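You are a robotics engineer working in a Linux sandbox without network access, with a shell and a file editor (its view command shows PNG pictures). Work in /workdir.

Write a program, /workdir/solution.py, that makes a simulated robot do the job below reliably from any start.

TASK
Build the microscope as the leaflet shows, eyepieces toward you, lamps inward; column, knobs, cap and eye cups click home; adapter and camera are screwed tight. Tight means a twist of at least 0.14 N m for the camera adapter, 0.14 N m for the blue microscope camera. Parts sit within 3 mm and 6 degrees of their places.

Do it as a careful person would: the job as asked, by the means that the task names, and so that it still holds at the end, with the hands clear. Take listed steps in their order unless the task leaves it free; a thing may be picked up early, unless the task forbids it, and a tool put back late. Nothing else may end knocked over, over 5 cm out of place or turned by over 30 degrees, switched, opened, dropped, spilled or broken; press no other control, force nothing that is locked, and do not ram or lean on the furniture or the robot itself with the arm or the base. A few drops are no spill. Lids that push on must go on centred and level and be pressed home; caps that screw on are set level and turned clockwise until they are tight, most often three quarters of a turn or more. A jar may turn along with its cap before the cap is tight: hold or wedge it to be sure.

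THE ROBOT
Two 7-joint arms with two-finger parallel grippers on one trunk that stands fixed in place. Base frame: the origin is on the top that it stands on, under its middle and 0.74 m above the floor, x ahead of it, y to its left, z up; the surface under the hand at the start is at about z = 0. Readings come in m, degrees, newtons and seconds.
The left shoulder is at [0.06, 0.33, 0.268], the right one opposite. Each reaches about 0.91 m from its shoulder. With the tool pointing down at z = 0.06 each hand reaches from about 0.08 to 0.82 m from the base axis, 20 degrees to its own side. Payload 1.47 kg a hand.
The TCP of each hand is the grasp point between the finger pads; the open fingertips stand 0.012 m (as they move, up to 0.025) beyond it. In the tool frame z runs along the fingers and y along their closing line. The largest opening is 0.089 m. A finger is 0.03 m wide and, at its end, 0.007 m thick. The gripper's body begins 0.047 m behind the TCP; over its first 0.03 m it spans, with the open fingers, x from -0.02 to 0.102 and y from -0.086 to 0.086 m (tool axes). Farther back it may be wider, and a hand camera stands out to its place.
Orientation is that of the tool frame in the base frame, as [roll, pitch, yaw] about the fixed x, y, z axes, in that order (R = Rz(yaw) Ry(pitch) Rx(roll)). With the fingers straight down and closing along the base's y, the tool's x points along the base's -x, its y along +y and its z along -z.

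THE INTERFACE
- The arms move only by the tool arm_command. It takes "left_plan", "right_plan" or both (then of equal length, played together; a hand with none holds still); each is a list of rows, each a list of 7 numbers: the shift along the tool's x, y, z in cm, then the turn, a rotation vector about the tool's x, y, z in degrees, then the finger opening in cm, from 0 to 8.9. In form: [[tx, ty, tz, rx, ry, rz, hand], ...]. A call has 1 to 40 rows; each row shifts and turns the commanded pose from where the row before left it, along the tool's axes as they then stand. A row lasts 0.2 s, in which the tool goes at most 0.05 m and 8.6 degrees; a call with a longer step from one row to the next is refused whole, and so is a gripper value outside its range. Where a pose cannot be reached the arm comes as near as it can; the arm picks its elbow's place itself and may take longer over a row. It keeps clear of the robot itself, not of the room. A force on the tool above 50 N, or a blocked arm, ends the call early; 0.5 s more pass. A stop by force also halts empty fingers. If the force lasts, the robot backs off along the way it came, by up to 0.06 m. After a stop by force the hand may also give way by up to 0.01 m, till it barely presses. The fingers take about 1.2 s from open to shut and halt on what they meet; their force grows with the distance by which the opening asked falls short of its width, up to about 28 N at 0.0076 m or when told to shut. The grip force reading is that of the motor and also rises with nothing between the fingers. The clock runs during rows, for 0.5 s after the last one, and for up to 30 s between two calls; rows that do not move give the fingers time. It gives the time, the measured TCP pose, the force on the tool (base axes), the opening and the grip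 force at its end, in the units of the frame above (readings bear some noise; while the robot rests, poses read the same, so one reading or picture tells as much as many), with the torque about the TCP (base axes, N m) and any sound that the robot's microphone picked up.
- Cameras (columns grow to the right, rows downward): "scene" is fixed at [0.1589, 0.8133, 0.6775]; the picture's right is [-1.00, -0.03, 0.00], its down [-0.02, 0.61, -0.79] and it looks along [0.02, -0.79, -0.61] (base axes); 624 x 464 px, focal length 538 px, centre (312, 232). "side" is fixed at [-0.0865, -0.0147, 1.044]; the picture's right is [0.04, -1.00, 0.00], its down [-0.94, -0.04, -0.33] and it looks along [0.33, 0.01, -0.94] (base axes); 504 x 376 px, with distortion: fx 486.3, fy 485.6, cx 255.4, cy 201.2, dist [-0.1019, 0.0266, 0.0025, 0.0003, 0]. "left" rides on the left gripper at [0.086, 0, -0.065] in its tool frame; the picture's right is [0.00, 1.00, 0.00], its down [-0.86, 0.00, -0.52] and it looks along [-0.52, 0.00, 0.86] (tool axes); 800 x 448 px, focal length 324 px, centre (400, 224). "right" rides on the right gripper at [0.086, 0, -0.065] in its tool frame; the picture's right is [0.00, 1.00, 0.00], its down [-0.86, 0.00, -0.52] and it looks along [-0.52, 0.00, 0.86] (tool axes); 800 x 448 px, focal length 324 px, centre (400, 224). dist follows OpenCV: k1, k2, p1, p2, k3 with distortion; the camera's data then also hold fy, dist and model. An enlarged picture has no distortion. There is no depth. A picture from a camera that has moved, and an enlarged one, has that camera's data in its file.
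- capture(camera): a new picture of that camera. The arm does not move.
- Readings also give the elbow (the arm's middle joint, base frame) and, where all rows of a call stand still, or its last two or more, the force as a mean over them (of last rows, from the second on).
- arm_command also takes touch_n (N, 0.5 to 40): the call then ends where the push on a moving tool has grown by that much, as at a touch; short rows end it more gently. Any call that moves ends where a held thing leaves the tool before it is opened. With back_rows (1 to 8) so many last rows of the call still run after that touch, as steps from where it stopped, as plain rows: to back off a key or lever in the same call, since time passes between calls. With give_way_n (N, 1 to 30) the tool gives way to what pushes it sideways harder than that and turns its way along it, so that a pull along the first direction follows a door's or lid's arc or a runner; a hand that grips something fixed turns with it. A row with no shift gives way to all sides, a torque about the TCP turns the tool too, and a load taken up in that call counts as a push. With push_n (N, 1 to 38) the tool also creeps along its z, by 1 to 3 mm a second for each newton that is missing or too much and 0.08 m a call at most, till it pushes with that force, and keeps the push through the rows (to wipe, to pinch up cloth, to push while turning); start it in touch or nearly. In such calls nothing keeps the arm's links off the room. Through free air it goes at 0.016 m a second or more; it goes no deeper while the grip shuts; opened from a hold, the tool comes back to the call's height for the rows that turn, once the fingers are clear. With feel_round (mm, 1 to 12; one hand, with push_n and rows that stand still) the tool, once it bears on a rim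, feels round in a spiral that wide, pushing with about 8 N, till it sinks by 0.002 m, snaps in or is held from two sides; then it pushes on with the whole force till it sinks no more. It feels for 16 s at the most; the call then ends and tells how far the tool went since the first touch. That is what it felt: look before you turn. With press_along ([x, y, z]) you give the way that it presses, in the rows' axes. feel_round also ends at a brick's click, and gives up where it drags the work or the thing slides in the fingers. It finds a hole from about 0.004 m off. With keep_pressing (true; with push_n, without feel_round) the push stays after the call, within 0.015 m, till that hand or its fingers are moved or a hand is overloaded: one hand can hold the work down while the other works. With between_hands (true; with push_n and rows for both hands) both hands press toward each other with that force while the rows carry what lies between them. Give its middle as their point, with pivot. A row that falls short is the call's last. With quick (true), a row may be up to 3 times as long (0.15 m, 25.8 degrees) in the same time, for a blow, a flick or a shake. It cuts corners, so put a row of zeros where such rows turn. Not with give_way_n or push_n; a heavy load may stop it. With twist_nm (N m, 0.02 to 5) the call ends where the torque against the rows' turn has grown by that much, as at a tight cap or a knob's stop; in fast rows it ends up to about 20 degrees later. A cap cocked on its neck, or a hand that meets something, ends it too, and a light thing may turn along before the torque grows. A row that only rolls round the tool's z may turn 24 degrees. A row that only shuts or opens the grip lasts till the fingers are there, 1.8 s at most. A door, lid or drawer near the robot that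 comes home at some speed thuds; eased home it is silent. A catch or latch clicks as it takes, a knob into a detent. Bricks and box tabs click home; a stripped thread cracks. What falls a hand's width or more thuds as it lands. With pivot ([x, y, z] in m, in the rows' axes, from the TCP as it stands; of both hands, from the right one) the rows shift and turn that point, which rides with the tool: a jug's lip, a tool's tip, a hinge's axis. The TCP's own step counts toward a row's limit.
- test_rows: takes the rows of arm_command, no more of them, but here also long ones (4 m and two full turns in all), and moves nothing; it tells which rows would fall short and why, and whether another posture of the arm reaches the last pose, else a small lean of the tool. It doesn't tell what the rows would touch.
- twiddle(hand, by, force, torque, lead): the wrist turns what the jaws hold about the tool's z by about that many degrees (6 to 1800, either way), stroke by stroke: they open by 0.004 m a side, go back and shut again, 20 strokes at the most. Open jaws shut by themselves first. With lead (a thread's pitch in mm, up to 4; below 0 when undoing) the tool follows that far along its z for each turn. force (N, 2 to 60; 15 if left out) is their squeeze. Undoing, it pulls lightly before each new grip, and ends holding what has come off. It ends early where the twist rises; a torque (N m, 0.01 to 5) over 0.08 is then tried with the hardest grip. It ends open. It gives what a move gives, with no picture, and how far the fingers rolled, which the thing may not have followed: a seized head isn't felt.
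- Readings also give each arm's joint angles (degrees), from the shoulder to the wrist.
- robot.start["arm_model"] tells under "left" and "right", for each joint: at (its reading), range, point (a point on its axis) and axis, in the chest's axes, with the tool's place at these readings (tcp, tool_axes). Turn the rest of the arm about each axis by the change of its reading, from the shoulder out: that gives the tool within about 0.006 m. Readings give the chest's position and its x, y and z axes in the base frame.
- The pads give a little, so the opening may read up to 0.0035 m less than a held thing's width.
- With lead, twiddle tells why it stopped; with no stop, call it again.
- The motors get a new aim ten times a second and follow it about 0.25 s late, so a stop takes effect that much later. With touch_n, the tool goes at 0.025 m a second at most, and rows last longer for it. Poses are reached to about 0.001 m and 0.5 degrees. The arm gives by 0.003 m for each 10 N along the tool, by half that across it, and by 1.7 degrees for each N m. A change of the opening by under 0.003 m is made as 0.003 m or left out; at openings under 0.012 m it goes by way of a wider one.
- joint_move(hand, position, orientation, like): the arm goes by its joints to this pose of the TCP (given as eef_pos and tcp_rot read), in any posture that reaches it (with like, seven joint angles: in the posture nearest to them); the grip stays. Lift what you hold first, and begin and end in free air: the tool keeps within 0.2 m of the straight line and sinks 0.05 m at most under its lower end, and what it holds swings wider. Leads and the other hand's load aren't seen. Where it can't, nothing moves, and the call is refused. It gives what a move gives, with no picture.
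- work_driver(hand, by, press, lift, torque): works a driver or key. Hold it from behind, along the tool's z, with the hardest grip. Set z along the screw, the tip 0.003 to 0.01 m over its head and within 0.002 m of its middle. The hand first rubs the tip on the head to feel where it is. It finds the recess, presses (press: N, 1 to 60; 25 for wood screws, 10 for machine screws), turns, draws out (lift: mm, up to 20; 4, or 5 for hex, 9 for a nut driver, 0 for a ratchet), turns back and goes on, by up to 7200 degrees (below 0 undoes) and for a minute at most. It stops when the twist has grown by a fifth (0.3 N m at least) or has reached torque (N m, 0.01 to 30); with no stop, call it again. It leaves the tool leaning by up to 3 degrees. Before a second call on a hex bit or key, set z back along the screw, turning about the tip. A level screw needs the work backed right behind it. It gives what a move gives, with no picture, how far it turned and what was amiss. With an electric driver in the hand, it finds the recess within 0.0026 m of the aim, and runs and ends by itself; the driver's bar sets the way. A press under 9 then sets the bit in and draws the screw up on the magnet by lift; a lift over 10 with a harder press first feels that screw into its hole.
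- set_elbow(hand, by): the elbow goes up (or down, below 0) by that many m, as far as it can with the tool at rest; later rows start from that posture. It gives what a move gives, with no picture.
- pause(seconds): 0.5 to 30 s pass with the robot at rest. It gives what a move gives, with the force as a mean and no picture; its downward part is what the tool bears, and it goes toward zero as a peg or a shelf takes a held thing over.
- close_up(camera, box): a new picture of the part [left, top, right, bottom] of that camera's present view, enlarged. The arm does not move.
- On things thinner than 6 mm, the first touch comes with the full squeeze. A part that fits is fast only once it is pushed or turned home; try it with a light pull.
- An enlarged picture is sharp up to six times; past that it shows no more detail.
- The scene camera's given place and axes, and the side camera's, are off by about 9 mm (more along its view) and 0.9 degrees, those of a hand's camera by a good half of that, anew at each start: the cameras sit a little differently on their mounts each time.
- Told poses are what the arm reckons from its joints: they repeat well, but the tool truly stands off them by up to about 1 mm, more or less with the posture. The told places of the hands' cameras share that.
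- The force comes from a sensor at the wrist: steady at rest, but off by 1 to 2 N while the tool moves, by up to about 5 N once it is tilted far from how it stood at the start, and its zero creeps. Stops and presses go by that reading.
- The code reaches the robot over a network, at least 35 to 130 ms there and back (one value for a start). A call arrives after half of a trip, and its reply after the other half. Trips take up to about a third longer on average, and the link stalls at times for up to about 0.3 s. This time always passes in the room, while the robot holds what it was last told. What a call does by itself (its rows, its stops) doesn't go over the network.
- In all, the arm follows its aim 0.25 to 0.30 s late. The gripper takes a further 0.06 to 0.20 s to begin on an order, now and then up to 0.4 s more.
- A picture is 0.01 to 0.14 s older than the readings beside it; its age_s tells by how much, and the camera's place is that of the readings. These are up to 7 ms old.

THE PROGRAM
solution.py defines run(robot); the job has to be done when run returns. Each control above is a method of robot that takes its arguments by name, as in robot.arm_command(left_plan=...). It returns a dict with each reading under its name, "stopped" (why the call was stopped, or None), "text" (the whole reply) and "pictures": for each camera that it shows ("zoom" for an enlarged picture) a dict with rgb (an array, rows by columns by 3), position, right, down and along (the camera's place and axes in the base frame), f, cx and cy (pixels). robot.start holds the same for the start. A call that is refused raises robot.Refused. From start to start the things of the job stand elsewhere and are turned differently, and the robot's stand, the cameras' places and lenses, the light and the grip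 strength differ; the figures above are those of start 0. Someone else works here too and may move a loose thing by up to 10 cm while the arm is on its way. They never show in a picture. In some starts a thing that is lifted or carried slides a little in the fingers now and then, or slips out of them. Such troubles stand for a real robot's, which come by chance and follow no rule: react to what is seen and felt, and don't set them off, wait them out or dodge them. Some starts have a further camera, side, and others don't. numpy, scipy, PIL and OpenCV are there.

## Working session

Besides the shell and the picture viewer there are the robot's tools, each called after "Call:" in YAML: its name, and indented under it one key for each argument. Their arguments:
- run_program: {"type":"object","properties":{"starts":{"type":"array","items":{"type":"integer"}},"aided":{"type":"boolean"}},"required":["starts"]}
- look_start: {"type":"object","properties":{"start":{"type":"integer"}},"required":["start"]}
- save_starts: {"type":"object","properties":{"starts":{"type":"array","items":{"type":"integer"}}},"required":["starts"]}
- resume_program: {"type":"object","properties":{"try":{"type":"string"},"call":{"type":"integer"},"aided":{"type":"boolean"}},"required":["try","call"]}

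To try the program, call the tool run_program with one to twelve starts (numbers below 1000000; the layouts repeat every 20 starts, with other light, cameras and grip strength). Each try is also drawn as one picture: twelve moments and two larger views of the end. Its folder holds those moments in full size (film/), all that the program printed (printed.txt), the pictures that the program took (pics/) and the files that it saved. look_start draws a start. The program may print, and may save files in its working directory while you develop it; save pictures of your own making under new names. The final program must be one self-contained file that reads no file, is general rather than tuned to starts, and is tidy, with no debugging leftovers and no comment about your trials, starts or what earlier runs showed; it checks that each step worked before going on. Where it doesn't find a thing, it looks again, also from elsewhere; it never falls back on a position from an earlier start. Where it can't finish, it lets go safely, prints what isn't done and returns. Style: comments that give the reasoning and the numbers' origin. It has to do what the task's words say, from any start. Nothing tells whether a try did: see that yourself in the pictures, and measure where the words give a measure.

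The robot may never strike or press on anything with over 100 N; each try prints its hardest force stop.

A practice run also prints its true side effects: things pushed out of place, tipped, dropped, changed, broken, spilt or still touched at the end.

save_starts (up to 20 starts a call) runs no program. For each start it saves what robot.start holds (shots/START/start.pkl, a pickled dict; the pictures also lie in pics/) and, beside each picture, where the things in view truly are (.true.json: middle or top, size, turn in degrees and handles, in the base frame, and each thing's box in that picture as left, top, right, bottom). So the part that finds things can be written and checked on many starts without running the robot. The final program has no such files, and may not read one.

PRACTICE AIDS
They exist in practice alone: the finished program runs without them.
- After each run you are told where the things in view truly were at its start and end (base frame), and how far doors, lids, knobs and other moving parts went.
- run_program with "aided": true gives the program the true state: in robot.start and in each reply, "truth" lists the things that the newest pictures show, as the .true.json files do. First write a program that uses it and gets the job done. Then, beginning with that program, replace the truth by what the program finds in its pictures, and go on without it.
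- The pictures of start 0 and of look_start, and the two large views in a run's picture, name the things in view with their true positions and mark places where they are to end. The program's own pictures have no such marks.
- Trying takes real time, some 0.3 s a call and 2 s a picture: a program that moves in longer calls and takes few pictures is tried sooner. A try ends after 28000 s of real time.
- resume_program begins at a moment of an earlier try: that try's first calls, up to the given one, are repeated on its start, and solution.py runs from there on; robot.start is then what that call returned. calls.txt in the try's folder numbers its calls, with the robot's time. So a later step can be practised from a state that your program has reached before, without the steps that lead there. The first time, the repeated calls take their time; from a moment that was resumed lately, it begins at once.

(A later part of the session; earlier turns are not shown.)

```bash
cd /workdir; cat src/p8_job.py
```

```text
# ----------------------------------------------------------------------------------------
# The job.
# ----------------------------------------------------------------------------------------

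RESTS, CLICKS, SCREWS, WAITS = range(4)   # how a part is made fast; a knob waits for its fellow


class Seat:
    """Where a part belongs: `at` in the frame of what it's `on`. It goes in by `depth`."""

    def __init__(self, name, kind, on, at, depth, finish=RESTS):
        self.name, self.kind, self.on, self.at, self.depth, self.finish = name, kind, on, at, depth, finish
        # The optics hang far out in front of the column, and a few newtons more unclick it.
        self.steadied = kind in (OBJECTIVE, HEAD, ADAPTER, CAMERA, EYEPIECE, CUP)


SIDES = (("left", 1), ("right", -1))
STEPS = [
    Seat("stage plate", PLATE, "base", shift(), 4),
    *[Seat(f"{side} clip", CLIP, "base", shift(38, 34 * y, 1) @ turn(z=35 * y), 9) for side, y in SIDES[::-1]],
    Seat("column", COLUMN, "base", shift(113), 26, CLICKS),
    Seat("spacer", SPACER, "column", shift(z=26), 152),
    Seat("focus arm", ARM, "column", shift(z=68), 110),
    *[Seat(f"{side} knob", KNOB, "focus arm", shift(-30, 27.5 * y, 22) @ turn(z=90 * y), 9.5, WAITS)
      for side, y in SIDES],
    Seat("column cap", CAP, "column", shift(z=170), 8, CLICKS),
    *[Seat(f"{side} lamp", LAMP, "base", shift(-6, 68 * y) @ turn(z=90 * y), 18) for side, y in SIDES],
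    Seat("objective", OBJECTIVE, "focus arm", shift(-113, 0, 2), 40),
    Seat("head", HEAD, "objective", shift(z=30), 22),
    Seat("camera adapter", ADAPTER, "head", PORT, 6, SCREWS),
    Seat("camera", CAMERA, "camera adapter", shift(z=26), 6, SCREWS),
    *[Seat(f"{side} eyepiece", EYEPIECE, "head", TUBES[side] @ shift(z=-21), 21) for side, _ in SIDES],
    *[Seat(f"{side} eye cup", CUP, f"{side} eyepiece", shift(z=42), 7, CLICKS) for side, _ in SIDES],
]
SEATS = {seat.name: seat for seat in STEPS}

# Spots on the head's sides: pushed on a flank it swings with the focus arm, on a tube's cheek it turns.
FLANKS = {side: (0, 27.8 * y, 48) for side, y in SIDES}
CHEEKS = {side: apply(TUBES[side], (0, 15.4 * y, -7)) for side, y in SIDES}

SPARE = 14     # the fingers open this much wider than what they take
TIGHT = 0.2    # N m: the task's 0.14, and three times the noise of the torque reading
TRIES = 8
NO_ROOM = 50   # the cost of a grasp that would hit something
HEMMED_IN = 8  # that of one with 1.5 mm of room
GONE = "isn't to be seen in its place"


@functools.lru_cache
def hand_points(width):
    """Points on the fingers, open and shut on this width, and on the rest of the hand."""
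    return np.vstack([fingers(width + SPARE).skin(5), fingers(width).skin(5)]), palm(width + SPARE).skin(10)


def column_grasp(hand):
    """The tool in the column's frame: from the hand's own side and nearly level, between the focus
    arm and the cap, with the camera underneath and out of the other hand's way."""
    side = hand.chain.side
    return shift(0, -5 * side, 143) @ facing_down(90 * side) @ turn(y=-75) @ shift(z=-fingertip(20))


class Job(Bench):
    def __init__(self, robot):
        super().__init__(robot)
        self.built = {"base": self.base}
        self.busy = self.hands[0]   # the other hand is parked, or steadies the column
        self.barred = []            # hands and grasps that led nowhere in this step
        self.postures = {}          # those that have been worked out
        self.doubts = []            # what couldn't be made sure of
        self.unheard = 0            # clicks that were given up on

    def home(self, seat):
        """The pose of a seat, as its parent was last seen."""
        return self.built[seat.on].pose @ seat.at

    def seated(self, seat):
        return self.home(seat) @ turn(y=-seat.kind.sags)

    def square_up(self):
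        """Notes each built part as its seat holds it. That tells its depth and its tilt better than
        a picture does, and leaves it 2 mm of play at most."""
        for seat in STEPS[:len(self.built) - 1]:
            part, kind = self.built[seat.name], seat.kind
            error, middle = inv(self.seated(seat)) @ part.pose, kind.model.middle
            aside = np.clip(apply(error, middle) - middle, -2, 2) * (1 - kind.way)
            yaw = wrap(heading(error), kind.repeat) if kind.repeat else 0
            self.place(part, self.seated(seat) @ shift(*(middle + aside)) @ turn(z=yaw) @ shift(*-middle))

    # --- Choosing a grasp ---

    def kept_free(self, seat):
        """The room that either hand needs to steady the column during this step."""
        return [(model, self.built["column"].pose @ column_grasp(hand))
                for hand in self.hands for model in (fingers(20), palm(20)) if seat.steadied]

    def crowding(self, part, pose, grasp, up, beside=()):
        """The cost of how little room a grasp has, with the part in this pose and a little way up."""
        tool, (tips, back) = pose @ grasp.tool, hand_points(grasp.width)
        tips, back = apply(tool, tips), apply(tool, back)
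        room = back[:, 2].min() - TRAY
        if room < 0 or tips[:, 2].min() < TRAY + 0.5:
            return NO_ROOM
        room = min(room, clearance(back, [(part.kind.model, pose)]))
        for rise in (0, 40):
            if room >= 0:
                room = clearance(np.vstack([tips, back]) + rise * up, [*self.bodies(part), *beside], min(room, 10))
        return max(0, (10 - room) / 3) ** 2 + NO_ROOM * (room < 0)

    def choose(self, parts, grasps, ends, outward, seat=None):
        """Which of these parts to take, with which hand and grasp, and to which of these poses,
        which are come to from outward: the choice with most room at both ends, the easiest
        postures and the least change of hands."""
        crowded, options, best = {}, [], (NO_ROOM,)
        beside = self.kept_free(seat) if seat else []

        def once(known, label, tool, work, *arguments):
            key = label, *np.round(tool[:3].ravel(), 1)
            if key not in known:
                known[key] = work(*arguments)
            return known[key]

        def posture(hand, tool, approach):
            return once(self.postures, (hand, *approach), tool, hand.chain.posture, [shift(*approach) @ tool, tool])

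        for part, grasp in itertools.product(parts, grasps):
            first, crowding = part.pose @ grasp.tool, self.crowding(part, part.pose, grasp, part.up)
            for end in ends if crowding < NO_ROOM else ():
                last = end @ grasp.tool
                slant = sum((max(0, 135 - lean(tool)) / 15) ** 2 for tool in (first, last))
                cost = grasp.cost + crowding + slant + 0.3 * (wrap(heading(first) - heading(last)) / 180) ** 2
                options.append((cost, part, grasp, end, first, last))

        for cost, part, grasp, end, first, last in sorted(options, key=lambda option: option[0]):
            if cost < best[0]:
                cost += once(crowded, grasp.width, last, self.crowding, part, end, grasp, outward / norm(outward), beside)
            for hand in self.hands if cost < best[0] else ():
                taking = posture(hand, first, 100 * part.up)
                setting = taking and posture(hand, last, outward)
                if setting:
                    across = max(0, -hand.chain.side * first[1, 3]) / 120   # the other arm may be in the way
                    total = (cost + taking[0] + setting[0] + across ** 2 + 0.5 * (hand is not self.busy)
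                             + 3 * bool(beside and hand.steadying)
                             + 10 * self.barred.count((hand, grasp.tool.tobytes())))
                    if seat and seat.finish == SCREWS:   # the first stroke should be a long one
                        total += 8 * (1 - hand.chain.stroke(setting[1][-1]) / 350) ** 2
                    if total < best[0]:
                        best = total, part, hand, grasp, end
        if best[0] >= NO_ROOM:
            raise NoRoom("there's no room to take it or to set it in")
        return best[1:]

    # --- Taking a part ---

    def sees(self, part, shots):
        """Measures a part that the hand is coming to. Unless it stands flat it may lean a little."""
        if part.fallen:
            spread = (3, 3, 2, 5, 5, 5)
        else:
            spread = (3, 3, 0.7, *[0.7 if part.kind.holder or part.seat else 0.05] * 2, 4)
        return self.measure(part, shots, shift(*part.pose[:3, 3]), spread)

    def come_over(self, hand, part, grasp, opening, steadied=False):
        """Brings the hand over a part and looks at it. Gives the shot, if the part is still there."""
        other, self.busy = self.other(hand), hand
        hand.withdraw()
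        if steadied:
            self.steady(other)
        elif not (other.steadying and self.on_own_side(hand, part.pose)):
            self.park(other)
        hand.grip(opening)
        self.travel(hand, shift(*(70 * part.up)) @ part.pose @ grasp.tool, part.pose @ grasp.tool)
        hand.way_out = [hand.pose]
        shot = hand.look(apply(part.pose, part.kind.model.skin(10)))
        return shot if self.sees(part, [shot]) else None

    def on_own_side(self, hand, pose):
        return hand.chain.side * (pose[1, 3] - self.base.pose[1, 3]) > 100

    def pick(self, hand, part, grasp):
        """Grasps a part and lifts it free. It's looked at from above and again between the fingers,
        since someone may have moved it meanwhile."""
        far = self.come_over(hand, part, grasp, grasp.width + SPARE)
        if far:
            tool = part.pose @ grasp.tool
            stopped = hand.move(shift(*(55 * part.up)) @ tool, tool, stride=5, touch_n=6)
            near = hand.look(apply(part.pose, part.kind.model.skin(10)))
        if not (far and self.sees(part, [near]) and self.sees(part, [far, near])):
            part.lose(part.pose)
            raise Failure("it isn't where it was seen")
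        self.barred.append((hand, grasp.tool.tobytes()))
        if stopped:
            raise Failure("the hand met something on its way down")
        if norm((inv(hand.pose) @ part.pose @ grasp.tool)[:3, 3]) > 1.2:
            hand.reach(part.pose @ grasp.tool, stride=2)

        hand.grip(part.kind.squeezed)
        if not -5 < hand.width - grasp.width < 3:
            width = hand.width
            hand.grip(grasp.width + SPARE)
            part.lose(part.pose)
            raise Failure(f"the fingers closed to {width:.0f} mm instead of {grasp.width:.0f}")
        # The pads centre it and square it, but leave it as it is along their faces.
        hand.hold = twist(untwist(inv(hand.pose) @ part.pose @ grasp.tool) * (1, 0, 1, 0, 1, 0)) @ inv(grasp.tool)
        if part.seat:
            way, length = part.pose[:3, :3] @ part.kind.way, part.seat.depth
        else:
            way, length = UP, part.kind.sunk * (not part.fallen)
            part.source = part.pose
        seat, part.pose, part.seat, hand.part, hand.slipped = part.seat, None, None, part, False
        if hand.nudge(way, [4] * (int(length / 4) + 2), touch_n=25):
            self.let_go(hand, seat)
            raise Failure("it doesn't come away")
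        hand.way_out = []

    def take(self, seat):
        """Takes a part for this seat, once it's found, stands upright and has room round it."""
        kind = seat.kind
        parts = [thing for thing in self.things if thing.kind is kind and thing.parent is None]
        for part in parts:
            if part.pose is None:
                self.find_again(part)
            for _ in range(4):
                if part.fallen:
                    self.set_up(part)
            if part.fallen:
                raise Failure("it can't be stood up")
            if not (part.seat or kind.holder) and self.least_crowding(part, part.pose) > HEMMED_IN:
                self.shove(part)
        parts = [part for part in parts if part.seat is seat] or parts   # one that sits wrong is in the way
        home = self.home(seat) @ shift(*(kind.way * (kind.drops + 1)))
        outward = home[:3, :3] @ (kind.way * (seat.depth + 20) + 70 * UP)
        part, hand, grasp, end = self.choose(parts, kind.grasps, [home @ spin for spin in kind.turns], outward, seat)
        part.turned, part.chances = inv(home) @ end, 2
        self.pick(hand, part, grasp)

    # --- Parts that have fallen, or are hemmed in ---

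    def free_places(self, part, tilt):
        """Poses with this tilt in which a part can be put down. There's sure to be tray where it was
        laid out itself, and where those were that have been built in; the most open spots serve."""
        if part.kind is CLIP and not tilt:   # it stands only in its holder
            return [part.laid @ turn(z=yaw) for yaw in range(0, 360, 45)]
        skin, others = part.kind.model.skin(8), self.bodies(part)
        spots = [np.r_[apply(thing.laid, thing.kind.model.middle)[:2], 0] for thing in self.things
                 if (thing is part or thing.parent) and not thing.kind.holder]
        spots = spots or [np.r_[part.laid[:2, 3], 0]]
        spots.sort(key=lambda spot: -clearance([spot + 20 * UP], others, 120) + norm(spot - part.laid[:3, 3]) / 20)
        poses = [shift(*spot) @ turn(z=yaw) @ rest for spot in spots[:3] for yaw in range(0, 360, 45)
                 for rest in part.kind.rests(TRAY, [tilt], 90)]
        return [pose for pose in poses if clearance(apply(pose, skin), others) > 5]

    def set_up(self, part):
        """Stands a fallen part up. Where the hand can't tip it so far at one go, it's laid on its side
        in a place from where it can; and where it can't be taken at all, it's dragged into the open."""
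        lies, upright = part.pose, self.free_places(part, 0)
        if part.kind is KNOB:   # it's round about a level axis
            upright = [end @ spin for end in upright for spin in KNOB.spins[::2]]

        def move(start, ends):
            part.pose = start
            try:
                return self.choose([part], part.grasps, ends, 45 * UP)
            except NoRoom:
                return None
            finally:
                part.pose = lies

        choice = move(lies, upright)
        for pose in self.free_places(part, 90) if self.least_crowding(part, lies) < NO_ROOM else ():
            if not choice:
                choice = move(lies, [pose @ spin for spin in part.kind.spins])
                choice = choice and move(pose, upright) and choice
        if choice:
            self.lay(*choice)
        else:
            self.shove(part)

    def lay(self, part, hand, grasp, end):
        part.chances = 0
        self.pick(hand, part, grasp)
        part.source = end
        self.put_back(hand)

    def least_crowding(self, part, pose, grasps=None):
        return min([NO_ROOM] + [self.crowding(part, pose, grasp, UP) for grasp in grasps or part.grasps])

    def shove(self, part):
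        """Drags a part to where there's room round it, with shut fingertips on its top."""
        skin, others = apply(part.pose, part.kind.model.skin(5)), self.bodies(part)
< truncated lines 292-484 >
...ink.sounds.count("snap")
        for force in forces:
            if self.unclicked() + coming > 0 and self.link.sounds.count("snap") == snaps:
                hand.nudge(way, [1] * int(4 + 0.7 * force), touch_n=force)   # arm and stand give 0.6 mm a newton

    def press(self, seat):
        """Presses a part that sits in its seat home, with the fingertips."""
        part = self.built[seat.name]
        _, hand, grasp, _ = self.choose([part], seat.kind.presses, [part.pose], 70 * part.up, seat)
        if not self.come_over(hand, part, grasp, grasp.width, seat.steadied):
            self.find_stand()
            self.look_for_stray(seat)
            raise Failure(f"the {seat.name} {GONE}")
        self.touch_down(hand, part, grasp)
        # A tube stands off the head's axis, so a push along it would turn the head; this one aims inward.
        inward = self.base.pose[:3, 1] * apply(inv(self.base.pose), part.pose[:3, 3])[1] / -300
        self.push(hand, inward - part.up, [force + 4 for force in seat.kind.clicks_at])
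        hand.withdraw()
        self.square_up()

    def press_knobs(self):
        """Presses both knobs home at once. Pressed from one side, the base would slide away, so
        each hand's shut fingers lean on one knob's face and the two pushes are kept alike."""
        knobs = [self.built[f"{hand.name} knob"] for hand in self.hands]
        ways = [-knob.pose[:3, 0] for knob in knobs]

        def tool(knob, out, up=0):
            return (knob.pose @ shift(17.5 + out, 0, up) @ facing_down() @ turn(y=-30)
                    @ shift(PAD, 0, -fingertip(0)))

        def advance(*steps):
            self.link.call("arm_command", **{
                f"{hand.name}_plan": hand.rows([np.r_[hand.pose[:3, :3].T @ way * length, 0, 0, 0] for length in lengths])
                for hand, way, lengths in zip(self.hands, ways, steps)})

        for hand, knob in sorted(zip(self.hands, knobs), key=lambda pair: pair[0] is not self.busy):
            hand.grip(0)
            self.travel(hand, tool(knob, 50, 40), tool(knob, 0))
            hand.way_out = [tool(knob, 35)]
        for hand, knob, way in zip(self.hands, knobs, ways):
            hand.reach(tool(knob, 8))
            hand.nudge(way, [1] * 14, touch_n=2)
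        for _ in range(30):
            pushes = np.array([-hand.force @ way for hand, way in zip(self.hands, ways)])
            if self.unclicked() <= 0 or pushes.max() > 32:
                break
            advance(*[(step, 0, 0) for step in 0.8 + np.clip(0.15 * (pushes[::-1] - pushes), -0.8, 0.8)])
        advance(*[[-2] * 10] * 2)
        for hand in self.hands:
            hand.withdraw()

    def secure(self, seat):
        """Presses what may not be clicked till all is. That is this step's part, unless something
        was last heard to come undone: that is most likely the column."""
        top = SEATS["column cap" if "column cap" in self.built else "column"]
        own = [seat] if seat.finish in (CLICKS, WAITS) else []
        for suspect in own * (self.link.sounds[-1:] != ["pop"]) + [top, *own, top, SEATS["right knob"]]:
            if self.unclicked() > 0 and suspect.name in self.built:
                self.press_knobs() if suspect.finish == WAITS else self.press(suspect)
        if self.unclicked() > 0:
            self.doubts.append(f"a click is missing since the {seat.name}")
        self.unheard += self.unclicked()

    def screw(self, hand, way):
        """Sets the part on its thread and turns it, stroke by stroke, till it's tight. The least
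        offset from the thread's axis would rock the stand, so the part finds the thread by itself,
        between loosened fingers, and the wrist gives way while it turns."""
        def roll(step, count, **options):
            return hand.send([(0, 0, 0, 0, 0, step)] * int(count), **options)

        def take_hold():
            hand.grip(0)
            if hand.width < width - 5:
                hand.part.lose(hand.pose)
                hand.part = None
                hand.grip(width + SPARE)
                raise Failure("it's gone from its thread")

        def tighten():
            """The head sits loose in the objective, and turns along at 0.009 N m for each newton that it
            bears; it weighs 5 N. The thread is 22 mm behind its axis, so a push to the left holds it, too."""
            hand.bear(3 * self.base.pose[:3, 1] - 14 * way, idle_force, 0.45)
            for _ in range(12):
                roll(1, 2)
                twist_now = hand.reading("moment") @ way - idle_twist
                if twist_now > TIGHT:
                    break
            hand.bear(np.zeros(3), idle_force, 0.45)
            return twist_now > TIGHT

        width = hand.width
        hand.grip(width + 4)
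        hand.nudge(-way, [1] * 4)
        idle_force, idle_twist, height = hand.force, hand.reading("moment") @ way, hand.pose[2, 3]
        take_hold()
        turned, caught = 0, False
        for _ in range(12):
            if hand.chain.stroke(hand.joints) < 70:
                if not caught and not hand.nudge(way, [0.5] * 12, touch_n=2):
                    raise Failure("it doesn't catch its thread")
                caught = True
                back, pose = 90 * int((hand.chain.stroke(-hand.joints) - 10) / 90), hand.pose
                hand.grip(1.3 * width + 8)   # clear of a square's corners
                roll(-22.5, back / 22.5)
                hand.reach(shift(z=height - turned / 360 - pose[2, 3]) @ pose @ turn(z=-back))   # 1 mm a turn
                take_hold()
            ahead = hand.chain.stroke(hand.joints)
            # Running down takes about 0.04 N m; then the twist rises by 0.015 N m a degree.
            stopped = roll(4, (ahead - 40) / 4, push_n=2, give_way_n=1.5, twist_nm=0.08)
            turned += ahead - hand.chain.stroke(hand.joints)
            if stopped and tighten():
                if turned > 250:
                    return
                roll(-6, turned / 6 + 5)
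                raise Failure("it jams at the start of its thread")
        self.doubts.append(f"the {hand.part.kind.name} doesn't get tight")

    # --- Checking, and trying again ---

    def misfit(self, seat, shots):
        """What these shots show to be wrong with a part in its seat. The limits are the task's
        3 mm and 6 degrees, less what a measurement may be off."""
        part = self.built[seat.name]
        pose = part.pose
        self.sees_parent(seat, shots)
        part.pose = pose
        if not self.measure(part, shots, pose, (1, 1, 1, 0.7, 0.7, 3)):
            return GONE
        error = inv(self.seated(seat)) @ part.pose
        off = norm(apply(error, seat.kind.model.middle) - seat.kind.model.middle)
        if seat.kind in (CLIP, LAMP) and abs(heading(error)) > 3.5:
            return f"is turned by {heading(error):.0f} degrees"
        if off > (2.6 if seat.finish == RESTS else 5) or lean(error) > 4:
            return f"sits {off:.1f} mm and {lean(error):.0f} degrees off"
        return None

    def confirm(self, hand, seat):
        """Looks at the part now that the fingers are off it, and from the side too if it seems wrong."""
        part, start = self.built[seat.name], hand.pose
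        around = apply(part.pose, points_round(part.kind.model.middle, part.kind.model.radius + 12))
        shots = [hand.look(around)]
        wrong = self.misfit(seat, shots)
        for aside in (50, -50) if wrong else ():
            pose = start @ shift(0, aside, -25)
            if hand.chain.posture([start, pose]) and self.room_at(hand, pose) > 15:
                hand.reach(pose)
                return self.misfit(seat, shots + [hand.look(around)])
        return wrong

    def look_for_stray(self, seat):
        """If the last part that was built is found lying about, its step begins anew."""
        part, stray = self.built[seat.name], Thing(seat.kind)
        if seat is STEPS[len(self.built) - 2] and self.look_round(stray, part.pose):
            del self.built[seat.name]
            part.pose, part.seat, part.parent = stray.pose, None, None
            raise Failure("it has fallen out of its place")

    def astray(self):
        """How far the head is turned anticlockwise, and how far it stands to the left of the stage.
        It sits loose in the objective, and the focus arm has a degree of play on the column."""
        error = inv(self.base.pose) @ self.built["head"].pose
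        return heading(error), error[1, 3]

    def look_at_head(self):
        """Measures the head against the base, in one picture from in front and above."""
        hand, head = self.busy, self.built["head"]
        poses = {yaw: self.base.pose @ shift(-10, 0, 340) @ facing_down(180 + yaw) for yaw in (0, 30, -30, 60, -60)}
        yaw = min(poses, key=lambda yaw: (hand.chain.posture([poses[yaw]]) or [np.inf])[0] + abs(yaw) / 30)
        self.travel(hand, poses[yaw])
        shots = [hand.look([*apply(head.pose, HEAD.model.skin(20)), *apply(self.base.pose, points_round(UP, 80))])]
        self.measure(self.base, shots, self.base.pose, (1, 1, 0.3, 0.01, 0.01, 0.3))
        if not self.measure(head, shots, head.pose, (1.5, 1.5, 0.7, 0.1, 0.1, 3)):
            self.find_stand()

    def nudge_head(self, hand, spot, beyond):
        """Pushes with shut fingers on a spot on the head's side, till that is so far beyond where it belongs."""
        head, side, (turned, aside) = self.built["head"], hand.chain.side, self.astray()
        straight = head.pose @ shift(0, -aside) @ turn(z=-turned)
        tool = straight @ shift(*spot) @ facing_down(75 * side) @ turn(y=-78) @ shift(PAD, 0, -fingertip(0))
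        tool = tool @ shift(z=clearance(apply(tool, fingers(0).skin(2)), [(HEAD.model, straight)]))
        sticks_out = max(0, side * apply(inv(straight) @ head.pose, spot)[1] - abs(spot[1]))
        self.busy = hand
        self.steady(self.other(hand))
        hand.grip(0)
        self.travel(hand, tool @ shift(z=-50 - sticks_out), tool)
        hand.way_out = [hand.pose]
        hand.reach(tool @ shift(z=-8 - sticks_out), stride=5, touch_n=3)
        hand.move(tool @ shift(z=beyond), stride=1, touch_n=8)
        hand.withdraw()

    def straighten_head(self):
        """Screwing, and pushing into the tubes, may have turned the head or swung it aside.
        A push that falls short is made deeper the next time: the stand gives, too."""
        pushed = []
        for _ in range(6):
            self.look_at_head()
            turned, aside = self.astray()
            if abs(turned) > 3:
                hand, spots = self.hands[int(turned > 0)], CHEEKS
            elif abs(aside) > 2.2:
                hand, spots = self.hands[int(aside < 0)], FLANKS
            else:
                return
            pushed.append((hand, spots is CHEEKS))
            self.nudge_head(hand, spots[hand.name], pushed.count(pushed[-1]) * (1.5 if spots is CHEEKS else 0.7))
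        self.doubts.append("the head may not stand straight")

    def find_stand(self):
        """Finds the base again, and with it all that is built on it."""
        self.fixtures.append(UNSEEN)
        try:
            shots = self.sweep(spots_round(self.base.pose), points_round(apply(self.base.pose, (20, 0, 60)), 130))
        finally:
            self.fixtures.pop()
        if shots and not self.measure(self.base, shots, self.base.pose, (3, 3, 0.5, 0.01, 0.01, 2)):
            for pose in Overview(shots).find(BASE, []):
                self.place(self.base, pose)
        self.square_up()
        if "head" in self.built:
            self.measure(self.built["head"], shots, self.built["head"].pose, (2, 2, 1, 0.1, 0.1, 5))

    def recover(self, hand):
        """Brings a hand into free air and sees whether it still has its part. A part that keeps
        missing its seat is put back, to be taken in another way."""
        part, pose, slipped = hand.part, hand.pose, hand.slipped
        hand.slipped = False
        try:
            hand.withdraw()
            if part:
                hand.rest()
                # The fingers don't shut on rubber, so there only a look tells.
                if hand.width < 3 or part.kind.squeezed and self.check_hold(hand) < 0.5:
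                    part.lose(pose)
                    hand.part = None
                    return
                part.chances -= not slipped
                if part.chances <= 0:
                    self.put_back(hand)
        except Failure as failure:
            print(f"While backing out: {failure}.")

    def do(self, seat):
        """One step of the leaflet, tried again where it goes wrong."""
        self.barred.clear()
        retakes = 2
        for _ in range(TRIES):
            try:
                if seat.name not in self.built:
                    if not self.busy.part:
                        self.take(seat)
                    self.put(self.busy, seat)
                    wrong = self.confirm(self.busy, seat)
                    if wrong == GONE:
                        self.look_for_stray(seat)
                    elif wrong and seat.finish in (RESTS, WAITS) and retakes and self.unclicked() <= 0:
                        retakes -= 1
                        self.built.pop(seat.name).parent = None
                        raise Failure(f"it {wrong}")
                    if wrong and seat.finish in (RESTS, SCREWS):   # of the others the click tells
                        self.doubts.append(f"the {seat.name} {wrong}")
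                    self.square_up()
                self.secure(seat)
                if seat.name in ("head", "camera", STEPS[-1].name):
                    self.straighten_head()
                if seat is STEPS[-1]:
                    self.other(self.busy).withdraw()
                self.secure(seat)
                return
            except DeadEnd:
                raise
            except Failure as failure:
                print(f"The {seat.name}: {failure}.")
                for hand in (self.busy, self.other(self.busy)):
                    self.recover(hand)
        raise Failure(f"the {seat.name} couldn't be fitted in {TRIES} tries")

    def clear_hands(self):
        """Puts down what is still held, and takes both hands away."""
        for hand in (self.busy, self.other(self.busy)):
            try:
                if hand.part:
                    self.put_back(hand)
                self.park(hand)
            except Failure as failure:
                print(f"The {hand.name} hand stays where it is: {failure}.")


def run(robot):
    job = Job(robot)
    try:
        job.survey()
        for seat in STEPS:
            job.do(seat)
    except Failure as failure:
        print(f"Stopping: {failure}.")
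    job.clear_hands()
    undone = [seat.name for seat in STEPS if seat.name not in job.built]
    print(f"Not done: {', '.join(undone)}." if undone else "All parts are fitted.")
    for doubt in job.doubts:
        print(f"Not sure: {doubt}.")
```

```bash
cd /workdir; sed -n 288,488p src/p8_job.py
```

```text
    def shove(self, part):
        """Drags a part to where there's room round it, with shut fingertips on its top."""
        skin, others = apply(part.pose, part.kind.model.skin(5)), self.bodies(part)
        gap, holds = min(1, clearance(skin, others) - 2), part.grasps[::len(part.grasps) // 40 + 1]

        def cost(way):
            if min(clearance(skin + share * way, others) for share in np.linspace(0.2, 1, 5)) < gap:
                return np.inf
            end = shift(*way) @ part.pose   # where it was laid out there is tray under it
            return self.least_crowding(part, end, holds) + (norm(way) + norm(end[:3, 3] - part.laid[:3, 3])) / 40

        way = min((length * turn(z=yaw)[:3, 0] for length in (15, 30, 45, 60) for yaw in ANY_WAY), key=cost)
        top = skin[skin[:, 2] > skin[:, 2].max() - 1].mean(0)
        presses = [Grasp(inv(part.pose) @ shift(*top) @ facing_down(yaw), 0, 0) for yaw in ANY_WAY]
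        _, hand, grasp, _ = self.choose([part], presses, [shift(*way) @ part.pose], 70 * UP)
        if not self.come_over(hand, part, grasp, 0):
            part.lose(part.pose)
            raise Failure("it isn't where it was seen")
        self.touch_down(hand, part, grasp)
        hand.way_out = [shift(*(way + 70 * UP)) @ hand.pose]
        hand.move(shift(*way) @ hand.pose, stride=3, push_n=5)
        part.pose = shift(*way) @ part.pose
        hand.withdraw()

    def touch_down(self, hand, part, grasp):
        hand.reach(shift(*(10 * part.up)) @ part.pose @ grasp.tool, stride=5, touch_n=6)
        hand.move(shift(*(-4 * part.up)) @ part.pose @ grasp.tool, stride=1, touch_n=3)

    # --- Setting it in ---

    def check_hold(self, hand, shot=None):
        """Measures how the part lies between the pads, where it can only slide and swing.
        Gives the share of its edges that were met."""
        model = hand.part.kind.model
        shot = shot or hand.look(apply(hand.pose @ hand.hold, model.skin(10)))
        best, met = refine(model, shot.tool @ hand.hold, [shot], shot.tool, (0.4, 0.3, 0.4, 0.2, 0.5, 0.2),
                           reaches=(2, 1, 0.5, 0.5))
        for swung, slid in itertools.product((0, 10, -10), (0, 4, 8, 12)):
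            if met > 0.85:
                break
            guess = shift(z=-slid) @ shot.tool @ turn(y=swung) @ hand.hold
            found, found_met = refine(model, guess, [shot], shot.tool, (2, 0.3, 3, 0.3, 6, 0.3))
            if found_met > met + 0.1:
                best, met = found, found_met
        hand.hold = inv(shot.tool) @ best
        return met

    def let_go(self, hand, seat=None):
        """Opens the fingers and backs away from what they held."""
        part, hand.part = hand.part, None
        part.pose, part.seat = hand.pose @ hand.hold, seat
        hand.grip(hand.width + SPARE - 2 + (3 if part.kind.squeezed else 0))
        hand.way_out = [shift(*(part.up * max(70, part.seat.depth if part.seat else 0))) @ hand.pose]

    def steady(self, hand):
        """Takes hold of the column and leans on it. Its click comes undone at about 1.7 N m, and the optics'
        weight makes up to 1.3 of that. Drawing it back by 10 N bears as much; pushing down keeps the base put."""
        column = self.built["column"]
        if not hand.steadying:
            self.other(hand).withdraw()
            hand.withdraw()
            hand.grip(40)
            tool = column.pose @ column_grasp(hand)
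            self.travel(hand, tool @ shift(z=-55), tool)
            hand.way_out = [hand.pose]
            shot = hand.look(points_round(apply(column.pose, (0, 0, 143)), 35))
            seen, met = refine(COLUMN.model, column.pose, [shot], column.pose, (2, *[0.1] * 5), self.bodies(column))
            hand.reach((seen if met > SURE else column.pose) @ shift(1) @ column_grasp(hand), stride=5, touch_n=4)
            hand.idle = hand.force
            hand.grip(0)
            if abs(hand.width - 20) > 4:
                hand.grip(40)
                raise Failure("the fingers missed the column")
            hand.steadying = True
        load = 10 * column.pose[:3, 0] - 13 * UP
        hand.bear(load, hand.idle, 0.22)
        # Unless the robot is told to keep it up, the push is let off whenever the other hand is stopped.
        hand.press_on(load / norm(load), norm(load) - hand.idle @ load / norm(load), keep_pressing=True)

    def sees_parent(self, seat, shots):
        """Measures what the seat is on."""
        parent = self.built[seat.on]
        mouth = self.home(seat) @ shift(*(seat.kind.way * seat.depth))
        return self.measure(parent, shots, shift(*mouth[:3, 3]), (3, 3, 0.7, 0.1, 0.1, 1))

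    def put(self, hand, seat):
        """Carries the part to its seat, sets it in, makes it fast and lets go of it."""
        part, kind = hand.part, seat.kind

        def tool(out, up=0):
            return self.home(seat) @ part.turned @ shift(*(kind.way * out + up * UP)) @ inv(hand.hold)

        def about_mouth():
            return apply(self.home(seat), points_round(kind.way * seat.depth, 40))

        other = self.other(hand)
        if not other.steadying:
            self.park(other)
        # The steep view from far tells where the seat is, and the slanted one from near how high.
        above = tool(seat.depth + 20, 70)
        view = self.viewpoint(hand, self.built[seat.on], above, about_mouth().mean(0), self.kept_free(seat))
        self.travel(hand, view, above, tool(0))
        if seat.steadied:
            self.steady(other)
        shots = [hand.look(about_mouth())]
        if not self.sees_parent(seat, shots):
            self.find_stand()
            raise Failure(f"the {seat.on} isn't where it was")
        hand.reach(tool(seat.depth + 20, 65))
        hand.way_out = [hand.pose]
        hand.reach(tool(seat.depth + 20, 40), tool(seat.depth + 18), stride=5, touch_n=6)
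        shots.append(hand.look([*about_mouth(), *apply(hand.pose @ hand.hold, kind.model.skin(10))]))
        self.sees_parent(seat, shots)
        self.check_hold(hand, shots[-1])
        hand.reach(tool(seat.depth + 11), stride=3, touch_n=5)
        hand.way_out.insert(0, hand.pose)
        if kind.squeezed:   # rubber settles between the pads, so it's measured once more
            self.check_hold(hand)
        way = self.home(seat)[:3, :3] @ kind.way
        hand.creep(tool(seat.depth + 2), way)

        if seat.finish == SCREWS:
            self.screw(hand, way)
        else:
            self.slide_in(hand, shift(*(way * kind.drops)) @ self.home(seat), way, seat.depth - kind.drops, kind.slack)
        if seat.finish == CLICKS and not kind.squeezed:   # a soft part would slide up between the pads
            self.push(hand, -way, kind.clicks_at, 1)
        self.let_go(hand, seat)
        part.parent, self.built[seat.name] = self.built[seat.on], part
        self.square_up()
        hand.withdraw()

    def slide_in(self, hand, home, way, depth, slack):
        """Lowers the part till it bears. Where that is on the mouth's rim, it's tried a little to
        each side, and then the robot feels round, which rocks the stand more. The arm follows a
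        quarter of a second late, so it creeps wherever a touch is to be expected."""
        def short():
            return ((hand.pose @ hand.hold)[:3, 3] - home[:3, 3]) @ way

        def lower(touch):
            out, rows = short(), []
            while out > -6:
                rows.append(4 if 9 < out < depth - 4 else 1)
                out -= rows[-1]
            hand.nudge(-way, rows, touch_n=touch)

        gentle, start = hand.part.kind.gentle, hand.pose
        lower(gentle)
        for angle in (0, 180, 60, 240, 120, 300):
            if short() < max(slack, depth - 4):
                break
            aside = turn(*(way * angle))[:3, :3] @ np.cross(way, home[:3, 1])
            hand.nudge(way, [2] * 2)
            hand.creep(shift(*(1.3 * aside - 0.5 * way)) @ start, way, 2)
            lower(gentle)
        for touch in (gentle + 1, gentle + 3):
            if short() > max(slack, depth - 4):
                hand.press_on(-way, gentle, feel_round=4)
            if short() > slack:
                lower(touch)
        if short() > slack:
            raise Failure(f"it sticks {short():.0f} mm short of home")

    def put_back(self, hand):
        """Sets the part down on the tray, or in its holder there."""
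        part = hand.part
        sunk = part.kind.sunk * (norm(part.source[:3, 3] - part.laid[:3, 3]) < 5)

        def tool(up):
            return shift(z=up) @ part.source @ inv(hand.hold)

        if not self.on_own_side(hand, part.source):
            self.park(self.other(hand))
        self.travel(hand, tool(sunk + 40), tool(0))
        hand.way_out = [hand.pose]
        self.check_hold(hand)
        hand.move(tool(sunk + 11), stride=4, touch_n=6)
        hand.creep(tool(sunk + 2), UP)
        with contextlib.suppress(Failure):   # wherever it has come to bear, it's looked at before it's taken again
            self.slide_in(hand, part.source, UP, sunk, 3)
        self.let_go(hand)
        part.pose = part.kind.righted(part.source)
        hand.withdraw()

    # --- Making it fast ---

    def unclicked(self):
        """How many of the joints that click have not been heard to, or have been heard to come undone."""
        finishes = [SEATS[name].finish for name in self.built if name in SEATS]
        due = finishes.count(CLICKS) + 2 * (finishes.count(WAITS) == 2)
        return due - self.link.sounds.count("snap") + self.link.sounds.count("pop") - self.unheard

    def push(self, hand, way, forces, coming=0):
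        """Presses harder and harder till something clicks, unless all is clicked already, with
        so many clicks coming besides. After each stop the hand eases off by itself."""
        snaps = self.link.sounds.count("snap")
        for force in forces:
            if self.unclicked() + coming > 0 and self.link.sounds.count("snap") == snaps:
                hand.nudge(way, [1] * int(4 + 0.7 * force), touch_n=force)   # arm and stand give 0.6 mm a newton
```

```bash
cd /workdir; cat src/p7_bench.py
```

```text
# ----------------------------------------------------------------------------------------
# The bench: what stands where, as far as it has been seen, and moves that keep clear of it.
# ----------------------------------------------------------------------------------------

TABLE = (Model(Box(1400, 2000, (-50, 0))), np.eye(4))
POST = (Model(Box((-120, 80), 110, (0, 120)), Round(25, (0, 700), at=MAST)), np.eye(4))
ARM_FOOT = Model(Round(75, (0, 330)))
UNSEEN = (Model(Box((150, 440), 1400, (0, 190))), np.eye(4))   # no part stands higher than the column
LEAFLET = Model(Box((0, 100), 1400, (0, 300), at=turn(y=30)))  # it leans back, 200 mm behind the stage

# High and to the side, where an idle hand leaves the whole bench to the other one.
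PARKED = {"left": shift(300, 620, 350) @ facing_down(50), "right": shift(430, -360, 400) @ facing_down(0)}
# Shots straight down from over these spots cover what both hands can reach, each place twice.
SWEEP = np.array([(340, 400), (270, 310), (340, 220), (270, 120), (330, 0), (270, -90), (340, -180), (270, -270)])


def spots_round(pose):
    return np.clip(pose[:2, 3] + np.array([(40, -70), (-40, 0), (40, 70)]), (230, -300), (400, 450))


SURE = 0.4   # a thing is there if this share of its edges is met; chance meets about a quarter


class Thing:
    def __init__(self, kind):
        self.kind = kind
        self.pose = None      # None while it's lost or in a hand
        self.last = None      # where it was lost
        self.laid = None      # where it was laid out
        self.source = None    # where it is to be put back, if it can't be fitted
        self.seat = None      # the seat that it has been left in, well or badly
        self.parent = None    # what it has been built on
        self.turned = None    # how it is to be turned in its seat
        self.chances = 0      # how often it may yet miss that, before it's put back

    @property
    def up(self):
        """The way by which a hand comes to it and leaves it."""
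        return self.pose[:3, 2] if self.seat else UP

    @property
    def fallen(self):
        return not self.seat and (lean(self.pose) > 10 or abs(self.pose[2, 3] - self.kind.stand) > 10)

    @property
    def grasps(self):
        return self.kind.pinches(tuple(self.pose[2, :3].round(2))) if self.fallen else self.kind.grasps

    def lose(self, last):
        self.pose, self.seat, self.last = None, None, last


class Bench:
    def __init__(self, robot):
        self.link = Link(robot)
        self.hands = [Hand(self.link, name) for name in PARKED]
        self.things = [Thing(kind) for kind in KIT]
        self.base = self.things[0]
        self.fixtures = [UNSEEN, POST] + [(ARM_FOOT, shift(*hand.chain.shoulder[:2])) for hand in self.hands]
        for hand in self.hands:
            other = self.other(hand)
            hand.chain.neighbour = other.chain.bones(other.chain.posture([PARKED[other.name]])[1][0])

    def other(self, hand):
        return self.hands[hand is self.hands[0]]

    def bodies(self, but=None):
        return self.fixtures + [(thing.kind.model, thing.pose) for thing in self.things
                                if thing.pose is not None and thing is not but]

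    def place(self, thing, pose):
        """Notes where a thing is now. What is built on it has gone along."""
        for child in self.things:
            if child.parent is thing:
                self.place(child, pose @ inv(thing.pose) @ child.pose)
        thing.pose = pose

    # --- Moving about ---

    def bulk(self, hand):
        """Points all over the hand and what it holds, in the tool frame."""
        load = [apply(hand.hold, hand.part.kind.model.skin(10))] if hand.part else []
        return np.vstack([fingers(hand.width).skin(12), palm(hand.width).skin(20), *load])

    def obstacles(self, hand):
        other = self.other(hand)
        return self.bodies() + [TABLE, (palm(other.width), other.pose), (fingers(other.width), other.pose)]

    def room_at(self, hand, pose, beside=()):
        return clearance(apply(pose, self.bulk(hand)), [*self.obstacles(hand), *beside], 40)

    def routes(self, hand, goal, joints, margin):
        """Yields free ways to a pose, the shortest first: (how far to rise, swings, how far to sink).
        A swing goes by the joints, so it's followed here in steps of 4 degrees."""
        chain, other, bulk, start = hand.chain, self.other(hand), self.bulk(hand), hand.pose
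        bodies, bones = self.obstacles(hand), other.chain.bones(other.joints)
        apart = min(140 + margin, *[norm(chain.bones(end)[:, None] - bones).min() - 10 for end in (hand.joints, joints)])
        beyond = max(3, chain.overreach(hand.joints) + 1)

        def free(first, last):
            ends = [chain.forward(angles)[0][:3, 3] for angles in (first, last)]
            for share in np.linspace(0, 1, int(np.abs(last - first).max() / 4) + 3):
                angles = first + share * (last - first)
                pose = chain.forward(angles)[0]
                # The robot refuses a swing that strays 200 mm from the straight line or sinks 50 mm.
                if (norm(pose[:3, 3] - ends[0] - share * (ends[1] - ends[0])) > 160
                        or pose[2, 3] < min(ends[0][2], ends[1][2]) - 35
                        or norm(chain.bones(angles)[:, None] - bones).min() < apart or chain.overreach(angles) > beyond
                        or clearance(apply(pose, bulk), bodies, margin) < margin):
                    return False
            return True

        def stops_over(pose, seed):
            stops = {rise: chain.solve(shift(z=rise) @ pose, seed) for rise in range(0, 360, 40)}
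            return {rise: angles for rise, angles in stops.items() if angles is not None and free(angles, angles)}

        def effort(route):
            rise, bow, sink = route
            return rise + sink + 40 * (rise > 0) + 40 * (sink > 0) + (80 + sum(bow) if bow else 0)

        firsts, lasts = stops_over(start, hand.joints), stops_over(goal, joints)
        bows = (None, (0, 0), (0, 80), (100, 40), (0, 160))   # a stop halfway, so far ahead and up
        for rise, bow, sink in sorted(itertools.product(firsts, bows, lasts), key=effort):
            swings = [(shift(z=sink) @ goal, lasts[sink])]
            if bow:
                halfway = (firsts[rise] + lasts[sink]) / 2
                pose = chain.forward(halfway)[0]
                pose[:3, 3] = (start[:3, 3] + goal[:3, 3]) / 2 + (bow[0], 0, 0)
                pose[2, 3] = max(start[2, 3] + rise, goal[2, 3] + sink) + bow[1]
                swings.insert(0, (pose, chain.solve(pose, halfway)))
            stops = [firsts[rise]] + [angles for _, angles in swings]
            if stops[1] is not None and all(map(free, stops, stops[1:])):
                yield rise, swings, sink

    def travel(self, hand, goal, *onward):
        """Takes the hand to a pose, in a posture from which it can go on through the onward ones."""
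        hand.withdraw()
        posture = hand.chain.posture([goal, *onward])
        if posture is None:
            raise Failure(f"the {hand.name} hand can't reach there")
        # The robot may refuse a route that looks free here. Then a longer one is tried, or a narrower.
        for margin, passed in ((22, 0), (22, 2), (22, 5), (8, 0), (8, 3)):
            for rise, swings, sink in itertools.islice(self.routes(hand, goal, posture[1][0], margin), passed, passed + 1):
                if rise:
                    hand.reach(shift(z=rise) @ hand.pose)
                if all(hand.swing(*swing) for swing in swings):
                    if sink:
                        hand.reach(goal)
                    return
        raise Failure(f"no free way for the {hand.name} hand")

    def park(self, hand):
        if norm(hand.pose[:3, 3] - PARKED[hand.name][:3, 3]) > 10:
            self.travel(hand, PARKED[hand.name])

    # --- Finding things ---

    def sweep(self, spots, area=None):
        """Shots straight down over these spots, from as low as the hand can pass there.
        They are wide, or else enlarged to the points of an area."""
        shots = []
        for x, y in spots:
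            holding = [hand for hand in self.hands if hand.part]
            hand = holding[0] if holding else self.hands[int(y < 60)]
            hand.withdraw()
            self.park(self.other(hand))
            if not holding and hand.opening < WIDE_OPEN:   # shut fingers hide the middle of the picture
                hand.grip(WIDE_OPEN)
            for height, yaw in itertools.product((380, 440, 500), (90, 45, 0, -45)):
                pose = shift(x, y, height) @ facing_down(yaw * hand.chain.side - 90) @ inv(MOUNT)
                posture = hand.chain.posture([pose])
                if posture and posture[0] < 5 and self.room_at(hand, pose) > 30:
                    self.travel(hand, pose)
                    shots.append(hand.look(area))
                    break
        return shots

    def calibrate(self, hand):
        """Measures where the hand's camera sits, from three sides of the stage."""
        self.park(self.other(hand))
        of_base, of_fingers = [], []
        for turned, opening in ((-110, 20), (0, 50), (110, WIDE_OPEN)):
            hand.grip(opening)
            self.travel(hand, shift(*apply(self.base.pose, (30, 0, 225))) @ facing_down(turned - 50 * hand.chain.side))
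            of_base.append(hand.look(apply(self.base.pose, BASE.model.skin(20) * 0.7)))
            of_fingers.append(hand.look(apply(hand.pose, finger_edges(opening).outline(np.zeros(3), 5)[0] * 1.2)))
        hand.mount, met = fine_mount(of_fingers, of_base, self.base.pose)
        if met < 0.6:
            raise Failure(f"the {hand.name} hand's camera couldn't be checked against its fingers")

    def survey(self):
        """Finds the base, checks both cameras on it, and then finds the whole kit."""
        for offset in (0, 40):
            shots = self.sweep(SWEEP + offset)
            for hand in self.hands:
                hand.mount = rough_mount([shot for shot in shots if shot.hand is hand])
            found = Overview(shots).find(BASE, [])
            if found:
                break
        else:
            raise Failure("the microscope's base isn't to be seen")
        self.base.pose = found[0]
        self.fixtures.append((LEAFLET, shift(self.base.pose[0, 3] + 200)))
        for hand in self.hands[::-1]:
            self.calibrate(hand)
        self.fixtures = [body for body in self.fixtures if body is not UNSEEN]
        self.measure(self.base, shots, self.base.pose, (3, 3, 1, 0.01, 0.01, 2))
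        self.spot(self.things, shots)
        self.search(self.things, [SWEEP + 40, SWEEP - 40])
        for thing in self.things:
            thing.laid = thing.pose
            if thing.kind.holder:
                self.fixtures.append((thing.kind.holder, thing.pose))

    def spot(self, things, shots, levels=()):
        """Looks in these shots for those of the things that are lost: standing, or fallen on these levels."""
        lost = [thing for thing in things if thing.pose is None]
        view = Overview(shots) if shots else None
        for kind, alike in itertools.groupby(lost if view else (), lambda thing: thing.kind):
            alike = list(alike)
            others = [body for body in self.bodies() if body[0] is not kind.holder]
            for thing, pose in zip(alike, view.find(kind, others, len(alike), levels)):
                thing.pose = kind.righted(pose)

    def search(self, things, rounds, levels=()):
        """Looks from one set of spots after the other, till none of these things is lost."""
        for spots in rounds:
            if any(thing.pose is None for thing in things):
                self.spot(things, self.sweep(spots), levels)
        lost = [thing.kind.name for thing in things if thing.pose is None]
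        if lost:
            raise DeadEnd(f"not to be seen: {', '.join(lost)}")

    def look_round(self, thing, pose):
        """Looks closely at where a thing may have got to from this pose. Gives whether it's there."""
        near_base = norm(pose[:2, 3] - apply(self.base.pose, BASE.model.middle)[:2]) < 200
        shots = self.sweep(spots_round(pose), points_round((*pose[:2, 3], 0), 130))
        self.spot([thing], shots, [TRAY, BASE.stand] if near_base else [TRAY])
        return thing.pose is not None

    def find_again(self, thing):
        """Searches for a thing that isn't where it was: nearby first, and then everywhere."""
        if not self.look_round(thing, thing.last):
            self.search([thing], [SWEEP, SWEEP + 40], [TRAY, BASE.stand])
            seen, thing.pose = thing.pose, None
            if not self.look_round(thing, seen):   # a wide picture hardly tells which way up it lies
                thing.pose = seen

    def in_view(self, thing, view):
        """The points on a thing's edges, 1.5 mm apart, that show in a view."""
        return apply(thing.pose, view.outline(thing.kind.model, inv(view.camera) @ thing.pose, self.bodies(thing))[0])

    def measure(self, thing, shots, frame, spread):
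        """Measures a thing anew, near where it was. Gives False if it should show there and doesn't."""
        if sum(len(self.in_view(thing, shot)) for shot in shots) < 25:
            return True
        # One fit draws it in from some 3 mm or 5 degrees off. Clips and head turn freely in their seats.
        guesses = [np.eye(4), *[shift(*offset) for offset in ((5, 0), (-5, 0), (0, 5), (0, -5))]]
        if thing.kind in (CLIP, HEAD):
            guesses += [thing.pose @ turn(z=angle) @ inv(thing.pose) for angle in (10, -10, 20, -20, 30, -30)]
        best, to_beat = None, SURE
        for guess in guesses:
            pose, met = refine(thing.kind.model, guess @ thing.pose, shots, guess @ frame, spread, self.bodies(thing))
            if met > to_beat:
                best, to_beat = pose, met + 0.05
            if to_beat > 0.9:
                break
        if best is not None:
            self.place(thing, best)
        return best is not None

    def viewpoint(self, hand, thing, pose, spot, beside):
        """This pose, or one beside it if the fingers or their load hide the thing's edges round this spot."""
        options = []
        for offset in ((0, 0, 0), (0, 50, 0), (0, -50, 0), (-50, 0, 0), (0, 80, 0), (0, -80, 0)):
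            tool = shift(*(pose[:3, :3] @ offset)[:2]) @ pose
            posture = hand.chain.posture([tool, pose])
            if not any(offset) or posture and posture[0] < 8 and self.room_at(hand, tool, beside) > 15:
                options.append((np.sum(norm(self.in_view(thing, View(hand, tool)) - spot) < 60), tool))
        most = max(count for count, _ in options)
        return next(tool for count, tool in options if count >= 0.75 * most)
```

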